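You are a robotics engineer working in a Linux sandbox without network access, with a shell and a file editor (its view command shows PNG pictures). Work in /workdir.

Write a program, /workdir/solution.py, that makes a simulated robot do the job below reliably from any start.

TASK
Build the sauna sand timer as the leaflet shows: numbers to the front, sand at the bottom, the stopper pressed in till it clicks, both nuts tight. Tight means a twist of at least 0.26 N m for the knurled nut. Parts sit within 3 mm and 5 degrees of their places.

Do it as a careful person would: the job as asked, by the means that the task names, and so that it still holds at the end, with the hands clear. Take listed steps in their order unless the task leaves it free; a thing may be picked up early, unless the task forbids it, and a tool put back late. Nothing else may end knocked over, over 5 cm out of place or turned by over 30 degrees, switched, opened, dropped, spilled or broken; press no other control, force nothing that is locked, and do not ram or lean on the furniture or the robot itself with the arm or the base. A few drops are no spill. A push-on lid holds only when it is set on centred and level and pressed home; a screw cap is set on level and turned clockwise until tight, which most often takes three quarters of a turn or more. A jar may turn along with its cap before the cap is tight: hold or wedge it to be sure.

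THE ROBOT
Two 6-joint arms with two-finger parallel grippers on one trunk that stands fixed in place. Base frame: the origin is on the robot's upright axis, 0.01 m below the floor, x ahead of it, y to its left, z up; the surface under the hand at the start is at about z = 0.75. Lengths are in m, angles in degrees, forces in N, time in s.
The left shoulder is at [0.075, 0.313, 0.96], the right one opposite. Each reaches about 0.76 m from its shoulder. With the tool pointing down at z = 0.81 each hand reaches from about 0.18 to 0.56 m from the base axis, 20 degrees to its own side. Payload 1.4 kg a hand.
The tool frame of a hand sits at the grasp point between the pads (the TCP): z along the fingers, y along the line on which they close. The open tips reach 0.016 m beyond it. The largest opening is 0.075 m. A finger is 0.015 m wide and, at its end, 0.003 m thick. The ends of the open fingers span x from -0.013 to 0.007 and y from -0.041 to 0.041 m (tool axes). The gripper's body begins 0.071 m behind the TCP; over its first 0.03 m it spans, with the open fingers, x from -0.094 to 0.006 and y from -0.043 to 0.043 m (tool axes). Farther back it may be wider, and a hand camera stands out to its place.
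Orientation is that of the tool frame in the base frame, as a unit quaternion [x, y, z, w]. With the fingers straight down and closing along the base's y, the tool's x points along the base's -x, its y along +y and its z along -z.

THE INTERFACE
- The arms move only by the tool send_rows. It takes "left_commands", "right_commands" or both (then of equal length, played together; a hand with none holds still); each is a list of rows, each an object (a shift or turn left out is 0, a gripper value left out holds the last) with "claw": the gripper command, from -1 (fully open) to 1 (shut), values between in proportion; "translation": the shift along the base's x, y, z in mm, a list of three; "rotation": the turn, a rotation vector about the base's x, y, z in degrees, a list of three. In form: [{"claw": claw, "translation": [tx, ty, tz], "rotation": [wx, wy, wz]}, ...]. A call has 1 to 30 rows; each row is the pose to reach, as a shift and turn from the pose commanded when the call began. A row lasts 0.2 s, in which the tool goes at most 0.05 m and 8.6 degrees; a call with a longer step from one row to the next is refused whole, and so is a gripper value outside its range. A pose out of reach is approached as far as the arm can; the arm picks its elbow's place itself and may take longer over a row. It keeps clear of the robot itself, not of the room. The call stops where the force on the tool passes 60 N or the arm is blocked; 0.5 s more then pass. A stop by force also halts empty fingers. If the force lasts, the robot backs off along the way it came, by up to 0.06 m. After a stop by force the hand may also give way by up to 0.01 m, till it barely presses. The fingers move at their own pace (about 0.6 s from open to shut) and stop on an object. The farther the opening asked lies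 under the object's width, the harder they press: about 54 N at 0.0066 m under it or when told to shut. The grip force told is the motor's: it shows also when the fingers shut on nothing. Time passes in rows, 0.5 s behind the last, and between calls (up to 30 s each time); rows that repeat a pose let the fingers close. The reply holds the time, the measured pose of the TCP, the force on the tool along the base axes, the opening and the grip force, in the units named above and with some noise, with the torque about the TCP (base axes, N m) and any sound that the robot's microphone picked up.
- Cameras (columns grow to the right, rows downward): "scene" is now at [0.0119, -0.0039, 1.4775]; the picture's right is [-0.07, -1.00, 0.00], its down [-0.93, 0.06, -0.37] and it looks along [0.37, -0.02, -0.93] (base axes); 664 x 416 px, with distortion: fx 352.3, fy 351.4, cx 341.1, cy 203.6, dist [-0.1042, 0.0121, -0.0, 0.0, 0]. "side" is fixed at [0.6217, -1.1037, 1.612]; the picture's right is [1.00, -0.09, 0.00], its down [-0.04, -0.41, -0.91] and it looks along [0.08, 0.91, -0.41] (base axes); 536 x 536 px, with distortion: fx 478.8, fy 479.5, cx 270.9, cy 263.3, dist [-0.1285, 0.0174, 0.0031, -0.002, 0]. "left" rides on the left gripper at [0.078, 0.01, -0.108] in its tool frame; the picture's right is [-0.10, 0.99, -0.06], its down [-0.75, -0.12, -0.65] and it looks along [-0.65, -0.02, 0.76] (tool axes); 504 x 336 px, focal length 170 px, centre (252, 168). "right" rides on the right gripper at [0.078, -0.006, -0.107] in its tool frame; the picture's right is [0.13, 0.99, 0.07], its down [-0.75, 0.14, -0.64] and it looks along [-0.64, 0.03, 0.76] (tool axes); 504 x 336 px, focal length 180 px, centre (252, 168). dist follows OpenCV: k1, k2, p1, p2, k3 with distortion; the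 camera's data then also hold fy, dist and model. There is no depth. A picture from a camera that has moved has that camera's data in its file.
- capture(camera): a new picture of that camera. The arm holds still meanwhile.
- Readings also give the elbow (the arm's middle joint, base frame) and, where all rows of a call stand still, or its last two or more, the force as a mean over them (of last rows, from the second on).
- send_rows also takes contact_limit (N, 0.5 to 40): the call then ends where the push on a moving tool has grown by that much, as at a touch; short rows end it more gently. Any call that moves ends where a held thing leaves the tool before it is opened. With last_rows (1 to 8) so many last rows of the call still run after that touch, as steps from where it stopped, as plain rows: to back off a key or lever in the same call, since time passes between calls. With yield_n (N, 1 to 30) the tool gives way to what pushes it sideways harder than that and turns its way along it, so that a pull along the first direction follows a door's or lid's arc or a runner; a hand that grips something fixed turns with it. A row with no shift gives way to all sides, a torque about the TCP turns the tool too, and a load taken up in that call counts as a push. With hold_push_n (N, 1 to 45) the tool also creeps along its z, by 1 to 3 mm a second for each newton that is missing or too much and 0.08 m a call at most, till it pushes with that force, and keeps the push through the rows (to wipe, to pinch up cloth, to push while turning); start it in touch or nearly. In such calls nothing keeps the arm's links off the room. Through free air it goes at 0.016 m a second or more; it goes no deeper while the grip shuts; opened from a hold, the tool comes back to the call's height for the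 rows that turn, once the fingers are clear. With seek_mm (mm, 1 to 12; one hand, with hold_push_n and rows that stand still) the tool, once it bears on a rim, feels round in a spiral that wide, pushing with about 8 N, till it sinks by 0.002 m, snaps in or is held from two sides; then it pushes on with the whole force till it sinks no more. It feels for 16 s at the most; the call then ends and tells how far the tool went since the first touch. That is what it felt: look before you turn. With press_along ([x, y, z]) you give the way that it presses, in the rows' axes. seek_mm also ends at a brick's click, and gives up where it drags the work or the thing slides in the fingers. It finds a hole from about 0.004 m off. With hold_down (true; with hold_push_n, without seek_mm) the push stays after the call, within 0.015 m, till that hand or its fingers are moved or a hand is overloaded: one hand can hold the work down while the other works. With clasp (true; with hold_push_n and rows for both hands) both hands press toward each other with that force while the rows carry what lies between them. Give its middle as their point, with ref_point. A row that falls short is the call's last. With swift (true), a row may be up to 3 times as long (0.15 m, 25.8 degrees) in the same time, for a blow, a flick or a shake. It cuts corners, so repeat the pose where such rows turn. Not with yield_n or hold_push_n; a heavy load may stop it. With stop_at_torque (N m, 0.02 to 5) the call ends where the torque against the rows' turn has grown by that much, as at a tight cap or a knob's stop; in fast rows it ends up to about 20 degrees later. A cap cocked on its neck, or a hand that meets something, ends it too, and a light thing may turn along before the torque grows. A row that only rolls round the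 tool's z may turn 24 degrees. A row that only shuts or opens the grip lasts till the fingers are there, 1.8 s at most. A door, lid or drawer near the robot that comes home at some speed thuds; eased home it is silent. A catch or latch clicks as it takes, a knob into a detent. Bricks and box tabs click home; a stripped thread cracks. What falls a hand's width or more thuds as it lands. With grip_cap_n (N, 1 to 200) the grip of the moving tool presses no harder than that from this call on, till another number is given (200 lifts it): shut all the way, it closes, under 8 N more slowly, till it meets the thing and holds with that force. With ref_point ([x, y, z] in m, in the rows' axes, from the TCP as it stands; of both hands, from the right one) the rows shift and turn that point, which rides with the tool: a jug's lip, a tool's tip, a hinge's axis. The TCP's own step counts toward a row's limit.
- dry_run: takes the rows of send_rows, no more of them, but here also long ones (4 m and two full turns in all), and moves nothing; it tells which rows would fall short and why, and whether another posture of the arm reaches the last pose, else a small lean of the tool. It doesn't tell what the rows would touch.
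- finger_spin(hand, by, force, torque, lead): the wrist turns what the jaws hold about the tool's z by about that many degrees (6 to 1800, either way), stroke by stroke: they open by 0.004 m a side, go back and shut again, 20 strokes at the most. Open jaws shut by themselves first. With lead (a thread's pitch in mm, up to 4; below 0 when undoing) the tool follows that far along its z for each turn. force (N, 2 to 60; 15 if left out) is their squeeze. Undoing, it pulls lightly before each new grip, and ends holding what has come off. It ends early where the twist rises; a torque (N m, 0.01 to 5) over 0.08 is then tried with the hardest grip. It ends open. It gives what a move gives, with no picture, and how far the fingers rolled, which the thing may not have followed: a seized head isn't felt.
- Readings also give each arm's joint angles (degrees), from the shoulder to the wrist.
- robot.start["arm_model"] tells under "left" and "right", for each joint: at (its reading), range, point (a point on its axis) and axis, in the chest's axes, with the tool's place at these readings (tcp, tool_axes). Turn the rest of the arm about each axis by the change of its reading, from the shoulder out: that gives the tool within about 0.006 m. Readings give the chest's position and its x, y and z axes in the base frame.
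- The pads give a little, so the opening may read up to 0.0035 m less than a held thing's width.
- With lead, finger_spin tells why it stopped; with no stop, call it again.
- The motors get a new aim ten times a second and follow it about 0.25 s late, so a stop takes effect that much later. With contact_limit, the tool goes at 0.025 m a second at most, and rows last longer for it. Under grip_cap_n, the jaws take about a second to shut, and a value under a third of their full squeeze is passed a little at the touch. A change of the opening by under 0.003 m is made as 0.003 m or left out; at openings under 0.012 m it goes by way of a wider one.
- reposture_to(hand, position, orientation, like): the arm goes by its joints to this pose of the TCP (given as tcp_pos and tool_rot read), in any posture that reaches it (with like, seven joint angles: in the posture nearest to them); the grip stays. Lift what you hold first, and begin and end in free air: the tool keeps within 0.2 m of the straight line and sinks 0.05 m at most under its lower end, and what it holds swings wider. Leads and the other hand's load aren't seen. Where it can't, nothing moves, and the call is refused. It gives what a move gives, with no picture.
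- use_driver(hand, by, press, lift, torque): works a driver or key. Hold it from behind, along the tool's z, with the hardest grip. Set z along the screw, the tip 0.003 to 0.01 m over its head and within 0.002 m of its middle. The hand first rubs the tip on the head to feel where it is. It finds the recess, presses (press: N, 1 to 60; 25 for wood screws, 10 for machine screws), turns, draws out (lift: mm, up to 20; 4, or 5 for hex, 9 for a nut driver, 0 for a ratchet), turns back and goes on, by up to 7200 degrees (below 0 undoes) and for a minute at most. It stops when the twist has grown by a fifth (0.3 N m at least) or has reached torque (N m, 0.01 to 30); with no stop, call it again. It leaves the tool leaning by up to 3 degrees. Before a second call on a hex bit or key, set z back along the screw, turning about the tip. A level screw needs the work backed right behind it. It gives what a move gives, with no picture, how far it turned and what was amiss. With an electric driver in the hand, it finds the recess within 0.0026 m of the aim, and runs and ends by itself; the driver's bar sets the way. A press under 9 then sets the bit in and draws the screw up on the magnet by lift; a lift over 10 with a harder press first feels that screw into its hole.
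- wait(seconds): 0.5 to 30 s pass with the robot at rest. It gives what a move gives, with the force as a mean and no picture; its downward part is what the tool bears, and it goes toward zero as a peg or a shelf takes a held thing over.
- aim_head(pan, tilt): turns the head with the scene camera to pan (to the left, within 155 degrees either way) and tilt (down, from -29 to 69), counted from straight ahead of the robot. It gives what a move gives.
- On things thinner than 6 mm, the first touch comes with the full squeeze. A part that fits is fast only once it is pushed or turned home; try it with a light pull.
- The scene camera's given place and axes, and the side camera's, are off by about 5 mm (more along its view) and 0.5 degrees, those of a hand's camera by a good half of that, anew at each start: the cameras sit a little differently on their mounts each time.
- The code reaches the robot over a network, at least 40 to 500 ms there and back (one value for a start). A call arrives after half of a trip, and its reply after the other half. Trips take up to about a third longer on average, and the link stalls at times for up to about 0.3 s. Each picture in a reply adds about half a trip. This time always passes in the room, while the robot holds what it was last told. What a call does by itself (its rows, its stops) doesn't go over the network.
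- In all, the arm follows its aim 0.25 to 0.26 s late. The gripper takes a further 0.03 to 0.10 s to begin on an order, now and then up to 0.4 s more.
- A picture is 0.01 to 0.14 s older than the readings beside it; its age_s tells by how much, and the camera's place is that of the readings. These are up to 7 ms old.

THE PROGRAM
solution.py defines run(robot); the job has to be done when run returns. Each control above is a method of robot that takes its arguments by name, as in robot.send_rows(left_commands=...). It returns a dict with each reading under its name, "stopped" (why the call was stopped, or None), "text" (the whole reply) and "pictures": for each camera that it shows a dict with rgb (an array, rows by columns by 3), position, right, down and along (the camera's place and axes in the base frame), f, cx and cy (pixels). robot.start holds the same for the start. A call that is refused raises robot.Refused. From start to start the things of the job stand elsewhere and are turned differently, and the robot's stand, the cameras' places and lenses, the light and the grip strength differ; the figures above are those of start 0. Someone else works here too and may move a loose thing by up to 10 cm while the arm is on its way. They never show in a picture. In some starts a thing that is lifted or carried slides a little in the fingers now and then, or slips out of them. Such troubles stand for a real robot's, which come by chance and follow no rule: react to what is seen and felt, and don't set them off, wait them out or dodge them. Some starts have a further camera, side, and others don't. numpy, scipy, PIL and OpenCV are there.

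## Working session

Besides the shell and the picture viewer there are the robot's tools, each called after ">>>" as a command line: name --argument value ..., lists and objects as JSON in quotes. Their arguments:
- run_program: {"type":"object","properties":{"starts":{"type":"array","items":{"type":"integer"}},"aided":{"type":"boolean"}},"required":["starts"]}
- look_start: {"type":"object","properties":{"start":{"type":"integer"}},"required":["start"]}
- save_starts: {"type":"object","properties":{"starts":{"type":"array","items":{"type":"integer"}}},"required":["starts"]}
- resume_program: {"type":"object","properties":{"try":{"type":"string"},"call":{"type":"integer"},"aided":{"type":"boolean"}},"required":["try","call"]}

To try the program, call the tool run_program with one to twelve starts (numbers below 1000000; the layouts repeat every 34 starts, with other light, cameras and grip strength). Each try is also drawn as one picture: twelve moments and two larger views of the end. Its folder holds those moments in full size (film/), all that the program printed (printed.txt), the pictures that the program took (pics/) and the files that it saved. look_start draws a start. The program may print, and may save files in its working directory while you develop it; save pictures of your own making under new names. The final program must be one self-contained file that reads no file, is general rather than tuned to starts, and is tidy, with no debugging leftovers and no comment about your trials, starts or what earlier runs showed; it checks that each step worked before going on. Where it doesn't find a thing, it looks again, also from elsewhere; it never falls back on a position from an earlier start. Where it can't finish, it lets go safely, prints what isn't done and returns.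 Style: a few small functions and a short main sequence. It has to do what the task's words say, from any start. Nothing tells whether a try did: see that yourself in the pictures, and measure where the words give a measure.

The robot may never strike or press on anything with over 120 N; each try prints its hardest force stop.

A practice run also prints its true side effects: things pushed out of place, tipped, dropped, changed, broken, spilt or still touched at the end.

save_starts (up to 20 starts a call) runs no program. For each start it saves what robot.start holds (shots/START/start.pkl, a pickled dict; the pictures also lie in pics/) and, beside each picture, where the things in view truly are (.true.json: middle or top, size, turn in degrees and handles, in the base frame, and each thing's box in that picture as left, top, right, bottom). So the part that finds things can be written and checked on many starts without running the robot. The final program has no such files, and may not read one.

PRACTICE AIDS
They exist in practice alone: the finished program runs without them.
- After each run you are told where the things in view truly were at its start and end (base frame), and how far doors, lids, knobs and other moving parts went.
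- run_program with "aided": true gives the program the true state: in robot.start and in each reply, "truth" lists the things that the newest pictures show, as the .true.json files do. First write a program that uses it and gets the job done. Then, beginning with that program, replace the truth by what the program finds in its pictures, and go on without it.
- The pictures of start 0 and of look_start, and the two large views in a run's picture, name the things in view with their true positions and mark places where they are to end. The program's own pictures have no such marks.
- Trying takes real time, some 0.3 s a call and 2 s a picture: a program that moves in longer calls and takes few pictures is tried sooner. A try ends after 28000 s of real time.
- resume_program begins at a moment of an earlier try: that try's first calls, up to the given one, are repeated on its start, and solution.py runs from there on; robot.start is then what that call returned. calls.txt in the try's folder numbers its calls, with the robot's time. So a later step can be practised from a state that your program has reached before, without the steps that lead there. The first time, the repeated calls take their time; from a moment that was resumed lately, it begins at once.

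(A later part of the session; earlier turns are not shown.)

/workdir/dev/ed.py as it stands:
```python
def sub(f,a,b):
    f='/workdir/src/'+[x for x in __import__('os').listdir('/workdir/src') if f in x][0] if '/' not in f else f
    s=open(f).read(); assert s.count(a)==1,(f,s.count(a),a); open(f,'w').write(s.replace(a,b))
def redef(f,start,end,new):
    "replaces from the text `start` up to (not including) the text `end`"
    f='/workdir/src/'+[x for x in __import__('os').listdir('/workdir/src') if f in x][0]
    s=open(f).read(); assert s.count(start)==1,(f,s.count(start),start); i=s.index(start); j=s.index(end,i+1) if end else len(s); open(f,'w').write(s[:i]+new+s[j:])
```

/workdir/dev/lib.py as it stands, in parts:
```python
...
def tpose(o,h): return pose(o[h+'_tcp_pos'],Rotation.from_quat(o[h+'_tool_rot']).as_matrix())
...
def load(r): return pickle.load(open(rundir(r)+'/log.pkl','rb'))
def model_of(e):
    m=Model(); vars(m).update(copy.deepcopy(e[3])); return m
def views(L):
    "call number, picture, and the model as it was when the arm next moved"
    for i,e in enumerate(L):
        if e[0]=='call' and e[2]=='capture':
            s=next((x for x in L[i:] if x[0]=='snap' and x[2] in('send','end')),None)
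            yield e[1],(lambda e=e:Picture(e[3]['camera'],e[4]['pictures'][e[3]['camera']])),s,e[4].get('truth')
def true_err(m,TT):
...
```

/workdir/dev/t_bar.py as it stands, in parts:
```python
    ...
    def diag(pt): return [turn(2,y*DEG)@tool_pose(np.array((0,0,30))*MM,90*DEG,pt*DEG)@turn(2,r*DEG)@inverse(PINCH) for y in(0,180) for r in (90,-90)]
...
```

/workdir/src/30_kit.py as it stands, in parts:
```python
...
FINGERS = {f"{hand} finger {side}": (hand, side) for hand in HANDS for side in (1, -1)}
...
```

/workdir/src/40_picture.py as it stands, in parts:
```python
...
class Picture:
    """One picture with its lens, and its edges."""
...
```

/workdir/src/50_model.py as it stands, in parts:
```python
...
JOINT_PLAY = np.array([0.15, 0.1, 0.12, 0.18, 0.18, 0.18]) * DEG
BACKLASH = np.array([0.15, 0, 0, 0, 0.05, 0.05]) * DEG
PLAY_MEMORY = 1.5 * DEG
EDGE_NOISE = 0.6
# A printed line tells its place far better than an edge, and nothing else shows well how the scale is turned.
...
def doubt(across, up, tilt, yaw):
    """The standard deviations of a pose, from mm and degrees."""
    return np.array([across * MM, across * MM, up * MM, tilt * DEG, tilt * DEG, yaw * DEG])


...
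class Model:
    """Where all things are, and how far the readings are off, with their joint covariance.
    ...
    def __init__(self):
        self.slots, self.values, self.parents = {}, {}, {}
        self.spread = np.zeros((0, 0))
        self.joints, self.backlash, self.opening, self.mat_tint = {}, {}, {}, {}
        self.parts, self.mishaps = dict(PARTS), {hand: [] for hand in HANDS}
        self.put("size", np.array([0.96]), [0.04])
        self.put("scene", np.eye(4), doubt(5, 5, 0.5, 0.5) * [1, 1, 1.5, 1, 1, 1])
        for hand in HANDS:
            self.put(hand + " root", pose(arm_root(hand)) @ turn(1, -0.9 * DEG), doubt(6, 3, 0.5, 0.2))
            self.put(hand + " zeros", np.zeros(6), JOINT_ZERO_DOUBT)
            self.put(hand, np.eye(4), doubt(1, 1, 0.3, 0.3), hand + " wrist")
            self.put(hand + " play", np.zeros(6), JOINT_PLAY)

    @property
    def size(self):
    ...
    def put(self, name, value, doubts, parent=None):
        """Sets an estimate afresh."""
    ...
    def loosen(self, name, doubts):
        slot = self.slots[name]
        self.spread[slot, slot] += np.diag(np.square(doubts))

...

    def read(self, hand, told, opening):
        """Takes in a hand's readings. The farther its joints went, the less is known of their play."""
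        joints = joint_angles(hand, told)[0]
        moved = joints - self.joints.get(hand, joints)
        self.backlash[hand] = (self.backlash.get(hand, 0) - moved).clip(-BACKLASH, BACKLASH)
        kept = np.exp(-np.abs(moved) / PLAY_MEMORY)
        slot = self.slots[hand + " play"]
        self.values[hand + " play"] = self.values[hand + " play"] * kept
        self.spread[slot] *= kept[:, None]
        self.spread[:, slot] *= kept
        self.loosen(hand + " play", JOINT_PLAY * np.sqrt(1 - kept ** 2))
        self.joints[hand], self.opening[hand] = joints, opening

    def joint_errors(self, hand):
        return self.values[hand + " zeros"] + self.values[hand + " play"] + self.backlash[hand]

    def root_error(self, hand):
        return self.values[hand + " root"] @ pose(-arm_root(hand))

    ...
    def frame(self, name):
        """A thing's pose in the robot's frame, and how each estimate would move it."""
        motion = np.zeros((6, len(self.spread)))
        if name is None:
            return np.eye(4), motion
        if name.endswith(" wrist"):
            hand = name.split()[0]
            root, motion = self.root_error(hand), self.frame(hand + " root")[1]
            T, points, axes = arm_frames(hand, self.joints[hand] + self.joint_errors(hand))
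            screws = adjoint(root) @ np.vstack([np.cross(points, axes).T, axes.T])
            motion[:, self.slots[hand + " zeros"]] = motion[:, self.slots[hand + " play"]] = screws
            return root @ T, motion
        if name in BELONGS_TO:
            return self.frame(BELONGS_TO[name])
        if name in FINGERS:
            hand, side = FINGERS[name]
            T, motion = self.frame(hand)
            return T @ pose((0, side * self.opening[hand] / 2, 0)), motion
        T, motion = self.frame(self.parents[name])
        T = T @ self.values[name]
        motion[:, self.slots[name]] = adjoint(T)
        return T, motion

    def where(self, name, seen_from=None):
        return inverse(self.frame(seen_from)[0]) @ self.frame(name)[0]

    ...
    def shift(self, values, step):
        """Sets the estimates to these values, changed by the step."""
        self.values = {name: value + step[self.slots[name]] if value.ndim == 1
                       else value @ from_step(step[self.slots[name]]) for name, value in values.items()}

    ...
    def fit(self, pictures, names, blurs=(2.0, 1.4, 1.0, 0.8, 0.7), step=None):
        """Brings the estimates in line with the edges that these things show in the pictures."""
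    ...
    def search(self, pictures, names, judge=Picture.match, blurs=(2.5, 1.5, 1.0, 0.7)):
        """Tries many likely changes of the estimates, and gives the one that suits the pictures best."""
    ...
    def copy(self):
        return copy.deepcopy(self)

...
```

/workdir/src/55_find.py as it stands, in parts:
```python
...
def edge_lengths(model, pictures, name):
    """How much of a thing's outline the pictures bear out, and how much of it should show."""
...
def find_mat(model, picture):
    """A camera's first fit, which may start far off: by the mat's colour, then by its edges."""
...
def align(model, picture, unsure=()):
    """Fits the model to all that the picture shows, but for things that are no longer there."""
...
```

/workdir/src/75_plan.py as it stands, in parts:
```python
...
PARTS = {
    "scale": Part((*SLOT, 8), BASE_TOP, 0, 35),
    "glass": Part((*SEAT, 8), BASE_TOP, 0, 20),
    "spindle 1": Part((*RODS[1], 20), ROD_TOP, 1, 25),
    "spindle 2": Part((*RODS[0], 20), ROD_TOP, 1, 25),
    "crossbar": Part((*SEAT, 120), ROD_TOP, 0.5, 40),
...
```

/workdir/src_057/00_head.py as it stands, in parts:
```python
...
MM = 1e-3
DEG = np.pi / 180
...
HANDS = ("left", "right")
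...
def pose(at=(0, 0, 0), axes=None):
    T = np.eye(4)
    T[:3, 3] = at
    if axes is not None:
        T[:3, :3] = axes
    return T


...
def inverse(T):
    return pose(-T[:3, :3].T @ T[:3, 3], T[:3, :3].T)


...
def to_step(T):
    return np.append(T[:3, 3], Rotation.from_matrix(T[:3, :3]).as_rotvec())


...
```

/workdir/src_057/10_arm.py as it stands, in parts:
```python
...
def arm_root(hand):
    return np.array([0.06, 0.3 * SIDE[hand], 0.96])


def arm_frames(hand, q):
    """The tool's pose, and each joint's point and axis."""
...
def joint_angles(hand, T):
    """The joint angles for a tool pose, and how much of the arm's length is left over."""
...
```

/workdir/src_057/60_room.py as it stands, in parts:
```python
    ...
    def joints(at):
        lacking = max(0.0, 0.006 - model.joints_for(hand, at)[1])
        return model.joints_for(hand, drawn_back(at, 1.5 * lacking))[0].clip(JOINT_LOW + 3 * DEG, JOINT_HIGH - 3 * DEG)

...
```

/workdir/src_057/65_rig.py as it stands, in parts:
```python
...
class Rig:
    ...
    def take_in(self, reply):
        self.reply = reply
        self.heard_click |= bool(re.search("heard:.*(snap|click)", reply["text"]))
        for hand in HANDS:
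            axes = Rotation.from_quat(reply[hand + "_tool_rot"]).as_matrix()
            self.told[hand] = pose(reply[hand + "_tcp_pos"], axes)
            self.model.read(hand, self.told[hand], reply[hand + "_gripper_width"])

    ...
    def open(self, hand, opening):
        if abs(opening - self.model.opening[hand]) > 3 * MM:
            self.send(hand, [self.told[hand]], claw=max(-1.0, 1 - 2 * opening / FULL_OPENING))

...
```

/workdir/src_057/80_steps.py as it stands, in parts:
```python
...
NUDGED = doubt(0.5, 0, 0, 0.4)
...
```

```bash
cd /workdir/dev; export OMP_NUM_THREADS=1 OPENBLAS_NUM_THREADS=1; sed -n 1,50p ../src/10_arm.py; cat > t_batch.py <<'EOF'
# t_batch.py START HAND RUN... : camera poses from single pictures, then a batch fit of the arm's errors
from lib import *
from scipy.optimize import least_squares
np.set_printoptions(precision=2,suppress=True,linewidth=200)
st,h=sys.argv[1:3]; f=f'/tmp/batch_{st}_{h}.pkl'
if not os.path.exists(f):
    rows=[]; ref=None
    for r in sys.argv[3:]:
        L=load(f'{r}_start{st}'); lastq=0; end=model_of(L[-1]); ref=ref or end
        for c,pic,s,tr in views(L):
            m=model_of(s); q=m.joints[h]; p=pic()
            if p.camera!=h or np.abs(q-lastq).max()<6*DEG: continue
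            lastq=q; m.spread*=0; m.values['size']=ref.values['size']; m.values['base']=end.values['base']; names=['board','base']
            m.loosen(h+' lens',doubt(6,6,1.2,1.2)); m.loosen('base',NUDGED); m.fit([p],names,step=m.search([p],names))
            fo,e=np.sum([edge_lengths(m,[p],n) for n in names],0); sl=m.slots[h+' lens']
            if e>100 and fo/e>.68: rows.append((r,c,q,m.backlash[h],m.where(h+' lens','board'),m.spread[sl,sl].copy()))
    first=next(x for x in L if x[0]=='snap' and h+' lens' in x[3]['values']); o=L[0][4]; P=Picture(h,o['pictures'][h])
    pickle.dump((rows,{k:v for k,v in vars(ref).items() if k!='parts'},inverse(tpose(o,h))@P.told_pose),open(f,'wb'))
rows,v,lens=pickle.load(open(f,'rb')); ref=Model(); vars(ref).update(v); m=Model(); m.put(h+' lens',lens,doubt(2.5,3.5,.35,.35),h); m.put('board',ref.values['board'],doubt(5,5,.02,.5))
keys=[h+' root',h+' zeros',h,h+' lens','board']; idx=np.concatenate([np.arange(len(m.spread))[m.slots[k]] for k in keys]); sd=np.sqrt(np.diag(m.spread))[idx]; v0=dict(m.values); m.opening[h]=.05
Q=np.array([r[2] for r in rows]); W=[np.linalg.inv(np.linalg.cholesky(r[5]+np.diag(doubt(1,1,.25,.25)**2))) for r in rows]
def errs(x,g):
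    s=np.zeros(len(m.spread)); s[idx]=x[:30]*sd; m.shift(v0,s); out=[]
    for r in rows:
        m.joints[h]=r[2]+(r[2]-Q.mean(0))*x[30:36]*g; m.backlash[h]=r[3]; out.append(to_step(inverse(m.where(h+' lens','board'))@r[4]))
    return np.array(out)
for w,g in((1,0),(.2,0),(1,.02)):
    x=least_squares(lambda x:np.concatenate([*(a@e for a,e in zip(W,errs(x,g))),w*x]),np.zeros(36),loss='soft_l1',f_scale=2).x; E=errs(x,g)/doubt(1,1,1,1)
    print(len(rows),'prior weight',w,'gain',x[30:]*g*100,'rms',np.sqrt((E**2).mean(0)))
    print('   ',*[f'{k}{a}' for k,a in zip('RZHLB',((x[:30]*sd).reshape(5,6)/[doubt(1,1,1,1),[DEG]*6,*[doubt(1,1,1,1)]*3]).round(1))])
    if w==1 and not g:
        for i in np.argsort(-np.abs(E[:,:3]).max(1))[:5]: print('      ',rows[i][:2],(Q[i]/DEG).round(0),E[i].round(1))
EOF
(python t_batch.py 37 left 055 059 051 > /tmp/a.txt 2>&1 & python t_batch.py 114 left 059 055 > /tmp/b.txt 2>&1; wait); cat /tmp/a.txt /tmp/b.txt
```

```text
# ---------------------------------------------------------------- the arms' geometry

JOINT_LOW = np.array([-148, -88, 2, -88, 2, -118]) * DEG
JOINT_HIGH = np.array([173, 118, 175, 88, 178, 118]) * DEG
SHOULDER_OUT, UPPER_ARM, FOREARM, ELBOW_RISE, WRIST = 0.02, 0.264, 0.245, 0.06, 0.074
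WRIST_TO_TCP = np.array([0.044, 0.0, 0.1663])
FULL_OPENING = 0.075


def arm_root(hand):
    return np.array([0.06, 0.3 * SIDE[hand], 0.96])


def arm_frames(hand, q):
    """The tool's pose, and each joint's point and axis."""
    s = SIDE[hand]
    links = ((arm_root(hand), 2, -s, 0), ((SHOULDER_OUT, 0, 0), 1, 1, 0),
             ((0, 0, UPPER_ARM), 1, 1, np.pi / 2), ((FOREARM, 0, ELBOW_RISE), 1, 1, 0),
             ((WRIST, 0, 0), 2, s, np.pi / 2), ((0, 0, 0), 0, -s, 0))
    T, points, axes = np.eye(4), [], []
    for angle, (offset, axis, sign, zero) in zip(q, links):
        T = T @ pose(offset) @ turn(axis, sign * (angle - zero))
        points.append(T[:3, 3])
        axes.append(sign * T[:3, axis])
    return T @ turn(1, np.pi / 2) @ pose(WRIST_TO_TCP), np.array(points), np.array(axes)


def corner_angle(a, b, opposite):
    return np.arccos(max(-1, min(1, (a * a + b * b - opposite * opposite) / (2 * a * b))))


def joint_angles(hand, T):
    """The joint angles for a tool pose, and how much of the arm's length is left over."""
    s, z = SIDE[hand], T[:3, 2]
    wrist = carry(T, -WRIST_TO_TCP) - arm_root(hand)
    swing = np.arctan2(wrist[1], wrist[0])
    ahead, beside = turn(2, swing)[:3, :2].T
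    pitch = np.arctan2(-z[2], z @ ahead)
    lean = np.arcsin(np.clip(z @ beside, -1, 1))
    out = wrist @ ahead - SHOULDER_OUT - WRIST * np.cos(pitch)
    rise = wrist[2] + WRIST * np.sin(pitch)
    a, b, d = UPPER_ARM, np.hypot(FOREARM, ELBOW_RISE), np.hypot(out, rise)
    shoulder = np.arctan2(out, rise) - corner_angle(a, d, b)
    elbow = np.pi - corner_angle(a, b, d) + np.arctan2(ELBOW_RISE, FOREARM)
    y = (turn(2, swing) @ turn(1, pitch) @ turn(2, lean))[:3, :3].T @ T[:3, 1]
    q = [-s * swing, shoulder, elbow, pitch - shoulder - elbow + np.pi / 2,
         np.pi / 2 + s * lean, -s * np.arctan2(y[2], y[1])]
    return np.array(q), a + b - d


83 prior weight 1 gain [0. 0. 0. 0. 0. 0.] rms [1.4  1.65 2.08 0.17 0.15 0.16]
    R[-3.9 -3.8  0.5  0.   0.  -0. ] Z[ 0.2  0.2  1.6 -6.8 -2.5 -0.2] H[ 0.  -0.4 -0.1  0.   0.   0. ] L[-2.9  0.5 -0.7 -0.  -0.2  0. ] B[-2.8  2.5 -1.2  0.  -0.   0. ]
       ('051', 108) [  3.  57.  47.  54.  64. -41.] [ 4.9 -5.8  6.4  0.3 -0.3 -0.5]
       ('059', 134) [  9.  58.  45.  52.  66. -35.] [ 5.5 -5.6  6.1  0.5 -0.2 -0.5]
       ('055', 80) [  3.  56.  49.  53.  64. -41.] [ 4.6 -5.5  5.8  0.3 -0.3 -0.4]
       ('059', 66) [ -8.  48.  57.  47.  83. -14.] [-2.9 -1.7  5.2  0.2 -0.2  0. ]
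       ('055', 509) [ 41.  67.  42.  42.  98. -23.] [ 3.3 -5.2  4.4  0.2 -0.4 -0.4]
83 prior weight 0.2 gain [0. 0. 0. 0. 0. 0.] rms [1.38 1.64 2.08 0.17 0.15 0.16]
    R[-3.8 -3.8  0.6  0.   0.  -0.1] Z[ 0.2  0.2  1.7 -6.9 -2.5 -0.2] H[ 0.  -0.5 -0.1  0.   0.   0. ] L[-2.9  0.4 -0.6 -0.  -0.2  0. ] B[-2.8  2.4 -1.7  0.  -0.   0. ]
83 prior weight 1 gain [-0.08  1.56 -0.56 -0.66 -0.8  -0.02] rms [1.33 0.88 1.79 0.16 0.11 0.11]
    R[-2.5 -4.1 -0.7 -0.1  0.2 -0. ] Z[ 0.2 -0.8  2.  -6.2 -2.4 -0.3] H[-0.1 -0.4 -0.1  0.  -0.   0. ] L[-2.7  1.1 -0.6 -0.1 -0.1  0. ] B[-2.9  1.5  2.  -0.   0.   0. ]
43 prior weight 1 gain [0. 0. 0. 0. 0. 0.] rms [0.94 0.65 0.44 0.13 0.14 0.14]
    R[-3.8 -0.8  0.5 -0.   0.  -0. ] Z[ 0.1  0.4  0.6 -1.8  0.5 -1.2] H[-0.2 -0.1  0.1  0.  -0.   0. ] L[-0.6  0.5  2.2 -0.1 -0.1  0. ] B[-0.1  2.7 -1.4  0.  -0.   0.1]
       ('055', 27) [-7. 33. 82. 34. 90.  2.] [-3.1 -0.3  0.2  0.2 -0.2  0.1]
       ('059', 64) [-7. 41. 67. 50. 90.  2.] [-2.9 -0.4  0.2  0.1 -0.   0.2]
       ('055', 214) [ 42.  11. 133.  13. 145.  62.] [ 1.3  0.6  1.9  0.  -0.3  0.1]
       ('059', 470) [ 12.  58.  41.  50.  66. -31.] [-0.9 -1.8 -0.4  0.2  0.  -0.2]
       ('059', 465) [ 29.  48.  61.  42. 113.  34.] [ 1.7 -1.1  0.3  0.3 -0.1  0.2]
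43 prior weight 0.2 gain [0. 0. 0. 0. 0. 0.] rms [0.93 0.64 0.46 0.13 0.13 0.13]
    R[-3.8 -0.8  0.8 -0.1 -0.1 -0. ] Z[ 0.1  0.7  0.8 -2.   0.5 -1.2] H[-0.2 -0.1  0.1  0.  -0.   0. ] L[-0.6  0.5  2.2 -0.  -0.1  0. ] B[-0.1  2.7 -2.1 -0.  -0.   0.1]
43 prior weight 1 gain [-0.51  0.52 -0.42 -0.95 -0.74 -0.12] rms [0.66 0.4  0.31 0.07 0.11 0.1 ]
    R[-3.  -1.  -0.  -0.1 -0.  -0. ] Z[ 0.1  0.1  0.6 -1.3  0.5 -1.2] H[-0.2 -0.1  0.1  0.  -0.1  0. ] L[-0.5  0.3  2.6 -0.2 -0.1  0. ] B[-0.4  2.2  0.1 -0.   0.   0.1]
```

```bash
cd /workdir/dev; export OMP_NUM_THREADS=1 OPENBLAS_NUM_THREADS=1; cat > t_b2.py <<'EOF'
import sys; src=open('t_batch.py').read(); exec(src[:src.index('for w,g in')])
np.set_printoptions(precision=0,suppress=True,linewidth=200)
x=least_squares(lambda x:np.concatenate([*(a@e for a,e in zip(W,errs(x,0))),x]),np.zeros(36),loss='cauchy',f_scale=1).x; E=errs(x,0); print(['%.1f'%a for a in x[6:12]*sd[6:12]/DEG])
out=[]
for r in rows:
    m.joints[h]=r[2]; m.backlash[h]=r[3]; told=arm_frames(h,r[2])[0]; true=m.where('board')@r[4]@inverse(m.values[h+' lens']); pred=m.where(h)
    out.append((np.linalg.norm((true-pred)[:3,3]),r[:2],r[2]/DEG,told[:3,3]/MM,(pred-told)[:3,3]/MM,(true-pred)[:3,3]/MM))
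out.sort(key=score_of,reverse=True)
for o in out[:16]+out[16::6]: print(*o[1],*o[2:])
EOF
python t_b2.py 37 left
```

```text
['0.2', '0.0', '1.2', '-6.4', '-2.5', '-0.3']
059 134 [  9.  58.  45.  52.  66. -35.] [610. 170. 871.] [ 13. -17.  10.] [ 8. -1. -8.]
051 108 [  3.  57.  47.  54.  64. -41.] [610. 219. 871.] [ 15. -13.  10.] [ 7. -1. -8.]
055 80 [  3.  56.  49.  53.  64. -41.] [604. 221. 871.] [ 15. -13.  10.] [ 7. -1. -8.]
055 509 [ 41.  67.  42.  42.  98. -23.] [536. -58. 817.] [  7. -23.   7.] [ 6.  1. -6.]
059 66 [ -8.  48.  57.  47.  83. -14.] [596. 365. 892.] [17. -9. 10.] [ 4. -4. -5.]
059 76 [ -8.  51.  56.  48.  86. -10.] [594. 368. 874.] [ 17. -10.   9.] [ 4. -1. -6.]
055 37 [ -8.  50.  59.  46.  86. -11.] [592. 367. 874.] [ 17. -10.   9.] [ 4. -2. -5.]
055 27 [ -8.  48.  57.  47.  83. -14.] [598. 368. 894.] [17. -9. 10.] [ 4. -2. -5.]
055 544 [ 41.  67.  48.  35.  97. -26.] [535. -56. 786.] [  7. -23.   8.] [ 3.  1. -5.]
059 69 [ -7.  49.  63.  41.  86. -10.] [594. 366. 859.] [17. -9.  9.] [ 3. -2. -4.]
055 30 [ -8.  49.  64.  40.  86. -11.] [593. 367. 857.] [17. -9.  9.] [ 3. -2. -3.]
055 682 [23. 45. 56. 57. 91. -1.] [528. 106. 922.] [ 12. -20.   6.] [ 3.  1. -4.]
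059 97 [-10.  48.  65.  62.  54. -72.] [537. 317. 860.] [17. -8.  6.] [ 2. -1. -3.]
051 39 [-13.  19. 117.   4.  78. -14.] [494. 373. 861.] [12. -8. 14.] [ 1. -3.  1.]
055 395 [  5.  15. 127.   5.  94.   2.] [442. 275. 835.] [ 12. -13.  10.] [ 2. -1.  1.]
051 199 [  4.  15. 127.   4.  91.  -1.] [442. 275. 834.] [ 12. -13.  10.] [ 2. -1.  1.]
059 33 [  4.  15. 128.   3.  89.  -4.] [443. 275. 834.] [ 12. -13.  11.] [ 2. -1.  1.]
051 206 [  4.  11. 124.  12.  91.  -1.] [438. 276. 863.] [ 12. -14.  10.] [2. 0. 1.]
055 406 [28. 35. 64. 48. 88. -4.] [516.  55. 974.] [  9. -20.  10.] [-1.  1. -1.]
051 268 [18. 30. 85. 32. 92. -1.] [528. 153. 909.] [ 11. -18.  10.] [-1.  1. -0.]
051 246 [ -9.  19. 114.  14.  93.   0.] [474. 377. 861.] [ 15. -10.  10.] [ 0. -1.  1.]
055 355 [ 4. 41. 82. 23. 91. -2.] [589. 268. 853.] [ 14. -13.  12.] [-1. -0. -0.]
059 12 [ -2.  19.  82.  63.  80. -29.] [447. 309. 981.] [ 17. -11.   4.] [-1.  1. -1.]
055 373 [ 27.  37.  85.  29. 105.  19.] [521. 103. 870.] [ 10. -19.   8.] [-1.  1. -0.]
051 12 [ -3.  19.  82.  63.  80. -29.] [447. 311. 979.] [ 17. -11.   4.] [-1. -0. -1.]
055 322 [ 22.  33. 123. -31.  92.   0.] [514. 121. 808.] [  4. -15.  18.] [ 0. -0.  1.]
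059 14 [  3.  23.  89.  49.  60. -49.] [479. 227. 937.] [ 13. -12.   8.] [-0.  0.  0.]
059 90 [ -0.  37.  75.  76.  71. -94.] [459. 290. 891.] [ 17. -12.  -1.] [-0. -0.  0.]
```

```bash
cd /workdir/dev; export OMP_NUM_THREADS=1 OPENBLAS_NUM_THREADS=1; cat > /tmp/e7.py <<'EOF'
from ed import *
sub('model', '''PLAY_MEMORY = 1.5 * DEG
''', '''# A hand also strays from its readings by some millimetres, which change slowly with the arm's posture.
STRAY = np.full(3, 1.5 * MM)
PLAY_MEMORY, STRAY_MEMORY = 1.5 * DEG, 50 * DEG
''')
sub('model', '''            self.put(hand + " play", np.zeros(6), JOINT_PLAY)
''', '''            self.put(hand + " play", np.zeros(6), JOINT_PLAY)
            self.put(hand + " stray", np.zeros(3), STRAY)
''')
redef('model', '    def read(self, hand, told, opening):', '    def joint_errors(', '''    def fade(self, name, kept, doubts):
        """Keeps only some shares of an estimate, and lets its doubts grow back."""
        slot = self.slots[name]
        self.values[name] = self.values[name] * kept
        self.spread[slot] *= np.reshape(kept, (-1, 1))
        self.spread[:, slot] *= kept
        self.loosen(name, doubts * np.sqrt(1 - kept ** 2))

    def read(self, hand, told, opening):
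        """Takes in a hand's readings. The farther its joints went, the less is known of their play."""
        joints = joint_angles(hand, told)[0]
        moved = joints - self.joints.get(hand, joints)
        self.backlash[hand] = (self.backlash.get(hand, 0) - moved).clip(-BACKLASH, BACKLASH)
        self.fade(hand + " play", np.exp(-np.abs(moved) / PLAY_MEMORY), JOINT_PLAY)
        self.fade(hand + " stray", np.exp(-moved @ moved / STRAY_MEMORY ** 2), STRAY)
        self.joints[hand], self.opening[hand] = joints, opening

''')
sub('model', '''        return self.values[hand + " root"] @ pose(-arm_root(hand))''', '''        return pose(self.values[hand + " stray"]) @ self.values[hand + " root"] @ pose(-arm_root(hand))''')
sub('model', '''            return root @ T, motion
''', '''            motion[:3, self.slots[hand + " stray"]] = np.eye(3)
            return root @ T, motion
''')
sub('/workdir/dev/lib.py', '''    m=Model(); vars(m).update(copy.deepcopy(e[3])); return m
''', '''    return revive(e[3])
def revive(v):
    m=Model(); vars(m).update(copy.deepcopy(v))
    for h in HANDS:
        if h+' stray' not in m.values: m.put(h+' stray',np.zeros(3),np.zeros(3))
    return m
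''')
EOF
PYTHONPATH=. python /tmp/e7.py; cat > t_replay.py <<'EOF'
# t_replay.py "RUNS" [code] : replays readings and pictures; error of the predicted grasp point against the picture alone
from lib import *
import lib
for f in sys.argv[2:]: exec(open(f).read() if f.endswith('.py') else f,vars(lib))
np.set_printoptions(precision=2,suppress=True,linewidth=200)
names=['board','base']; ALL=[]
def q(m,p): fo,e=np.sum([edge_lengths(m,[p],n) for n in names],0); return fo/e if e>100 else np.nan
for r in sys.argv[1].split():
    L=load(r); s=next(x for x in L if x[0]=='snap' and 'nut 2' in x[3]['values']); m=revive(s[3]); rows=[]; lastq={}; n=0
    for h in HANDS: m.put(h+' stray',np.zeros(3),lib.STRAY)
    for e in L[[id(x) for x in L].index(id(s)):]:
        if e[0]=='snap': rec=e[3]; tag=e[2] if e[2] not in('send','pic') else locals().get('tag',''); continue
        if 'nut' in tag and 'locate' not in tag or n>130: break
        if e[2]!='capture':
            told={h:tpose(e[4],h) for h in HANDS}
            for h in HANDS: m.read(h,told[h],e[4][h+'_gripper_width'])
            continue
        h=e[3]['camera']; p=Picture(h,e[4]['pictures'][h]); m.backlash=copy.deepcopy(rec['backlash']); n+=1
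        for k in PARTS: m.put(k,rec['values'][k],np.zeros(6),rec['parents'][k])
        if h in HANDS and h+' lens' not in m.values:
            m.put(h+' lens',inverse(told[h])@p.told_pose,doubt(2.5,3.5,.35,.35),h); f=[k for k in FINGERS if k.startswith(h)]; m.fit([p],f,step=m.search([p],f)); find_mat(m,p)
        if 'insert' in tag: m.loosen('base',NUDGED/2)
        b=m.copy(); lib.align(m,p,PARTS)
        if h in HANDS:
            t=m.copy(); t.spread*=0; t.loosen(h+' play',JOINT_PLAY*5); t.fit([p],names)
            if h in lastq and q(t,p)>0: rows.append((np.linalg.norm(m.joints[h]-lastq[h])/DEG,np.linalg.norm((t.where(h,'board')-b.where(h,'board'))[:3,3])/MM,q(b,p),q(m,p)))
            lastq[h]=m.joints[h]
    a=np.array(rows); ALL.append(a); near=a[:,0]<12
    print(r,f'k {m.size:.3f} near',near.sum(),np.percentile(a[near,1],[50,90,100]),'%.3f'%a[near,2].mean(),'far',np.percentile(a[~near,1],[50,90,100]),'%.3f'%np.nanmean(a[~near,2]),'after',np.nanpercentile(a[:,3],[0,5,50]),flush=True)
EOF
R="051_start37 059_start114 051_start39 051_start41 050_start50"; r() { echo "== $*"; python t_replay.py "$R" "$@" 2>&1; }
time ( r "STRAY*=0" > /tmp/a.txt & r  > /tmp/b.txt; wait); cat /tmp/a.txt /tmp/b.txt
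```

```text
== STRAY*=0
051_start37 k 0.947 near 45 [1.66 3.68 9.01] 0.584 far [2.3  5.39 7.39] 0.552 after [0.37 0.68 0.78]
059_start114 k 0.980 near 47 [0.51 1.44 3.  ] 0.720 far [1.4  2.61 3.13] 0.653 after [0.72 0.75 0.79]
051_start39 k 0.977 near 47 [0.85 1.88 2.81] 0.696 far [1.7  2.76 4.82] 0.649 after [0.67 0.71 0.78]
Traceback (most recent call last):
  File "/workdir/dev/t_replay.py", line 28, in <module>
    a=np.array(rows); ALL.append(a); near=a[:,0]<12
                                          ~^^^^^
IndexError: too many indices for array: array is 1-dimensional, but 2 were indexed
== 
051_start37 k 0.953 near 45 [1.26 4.4  8.65] 0.625 far [3.  5.8 9. ] 0.527 after [0.42 0.68 0.78]
059_start114 k 0.980 near 47 [0.42 1.23 3.26] 0.731 far [1.57 2.52 2.93] 0.645 after [0.72 0.75 0.79]
051_start39 k 0.978 near 47 [0.48 1.76 2.51] 0.703 far [1.84 3.52 5.37] 0.642 after [0.68 0.71 0.78]
Traceback (most recent call last):
  File "/workdir/dev/t_replay.py", line 28, in <module>
    a=np.array(rows); ALL.append(a); near=a[:,0]<12
                                          ~^^^^^
IndexError: too many indices for array: array is 1-dimensional, but 2 were indexed
real	1m0.879s
user	1m56.744s
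sys	0m2.200s
```

```bash
cd /workdir; ls; wc -l src/*.py; ls dev | head -100; ls runs | tail -20
```

```text
dev
old
pics
runs
shots
solution.py
src
src_045
src_054
src_055
src_057
start0
summ.py
summ2.py
   101 src/00_head.py
    50 src/10_arm.py
   112 src/20_shape.py
   107 src/30_kit.py
    89 src/40_picture.py
   317 src/50_model.py
   191 src/55_find.py
   129 src/60_room.py
   186 src/65_rig.py
    56 src/70_survey.py
   289 src/75_plan.py
   343 src/80_steps.py
   119 src/85_finish.py
    82 src/87_scale.py
    60 src/90_run.py
  2231 total
a5.py
a5b.py
brief.sh
build.py
c.py
cal.py
cal2.py
cmp.py
d.py
dbg.py
e1.py
ed.py
err.py
f.py
fing.py
fing2.py
g.py
gaps.py
geom.py
hand.py
jerr.py
jerr2.py
jl.py
jq.py
kin.py
kp.py
leans.py
lib.py
m1.py
m1c.py
m2.py
m3.py
m4.py
mk_held.py
mk_scale.py
mont.py
near.py
par.json
path.py
pnp.py
q.py
q1.py
reach.py
rect.py
s1.py
scale_looks.pkl
sfm.py
show.py
sights.py
slim.py
t1.py
t2.py
t3.py
t4.py
t5.py
t6.py
t7.py
t_al.py
t_b2.py
t_bar.py
t_batch.py
t_board.py
t_cal.py
t_cb.py
t_cb2.py
t_cb3.py
t_cb4.py
t_chain.py
t_conf.py
t_face.py
t_find.py
t_free.py
t_held.py
t_held2.py
t_held3.py
t_lab.py
t_lie.py
t_loc.py
t_own.py
t_plan.py
t_prod.py
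t_read.py
t_replay.py
t_z.py
tr.py
u.py
v_a.py
v_lab.py
v_min.py
v_sp.py
v_tick.py
wind.py
x1.py
x2.py
x3.py
x4.py
x5.py
x6.py
x7.py
x8.py
056_start114
056_start37
056_start43
056_start56
057_start114
057_start37
057_start43
057_start56
058_start25
058_start37
058_start43
058_start56
059_start114
059_start17
059_start23
059_start37
a_1
a_28
b_1
b_28
```

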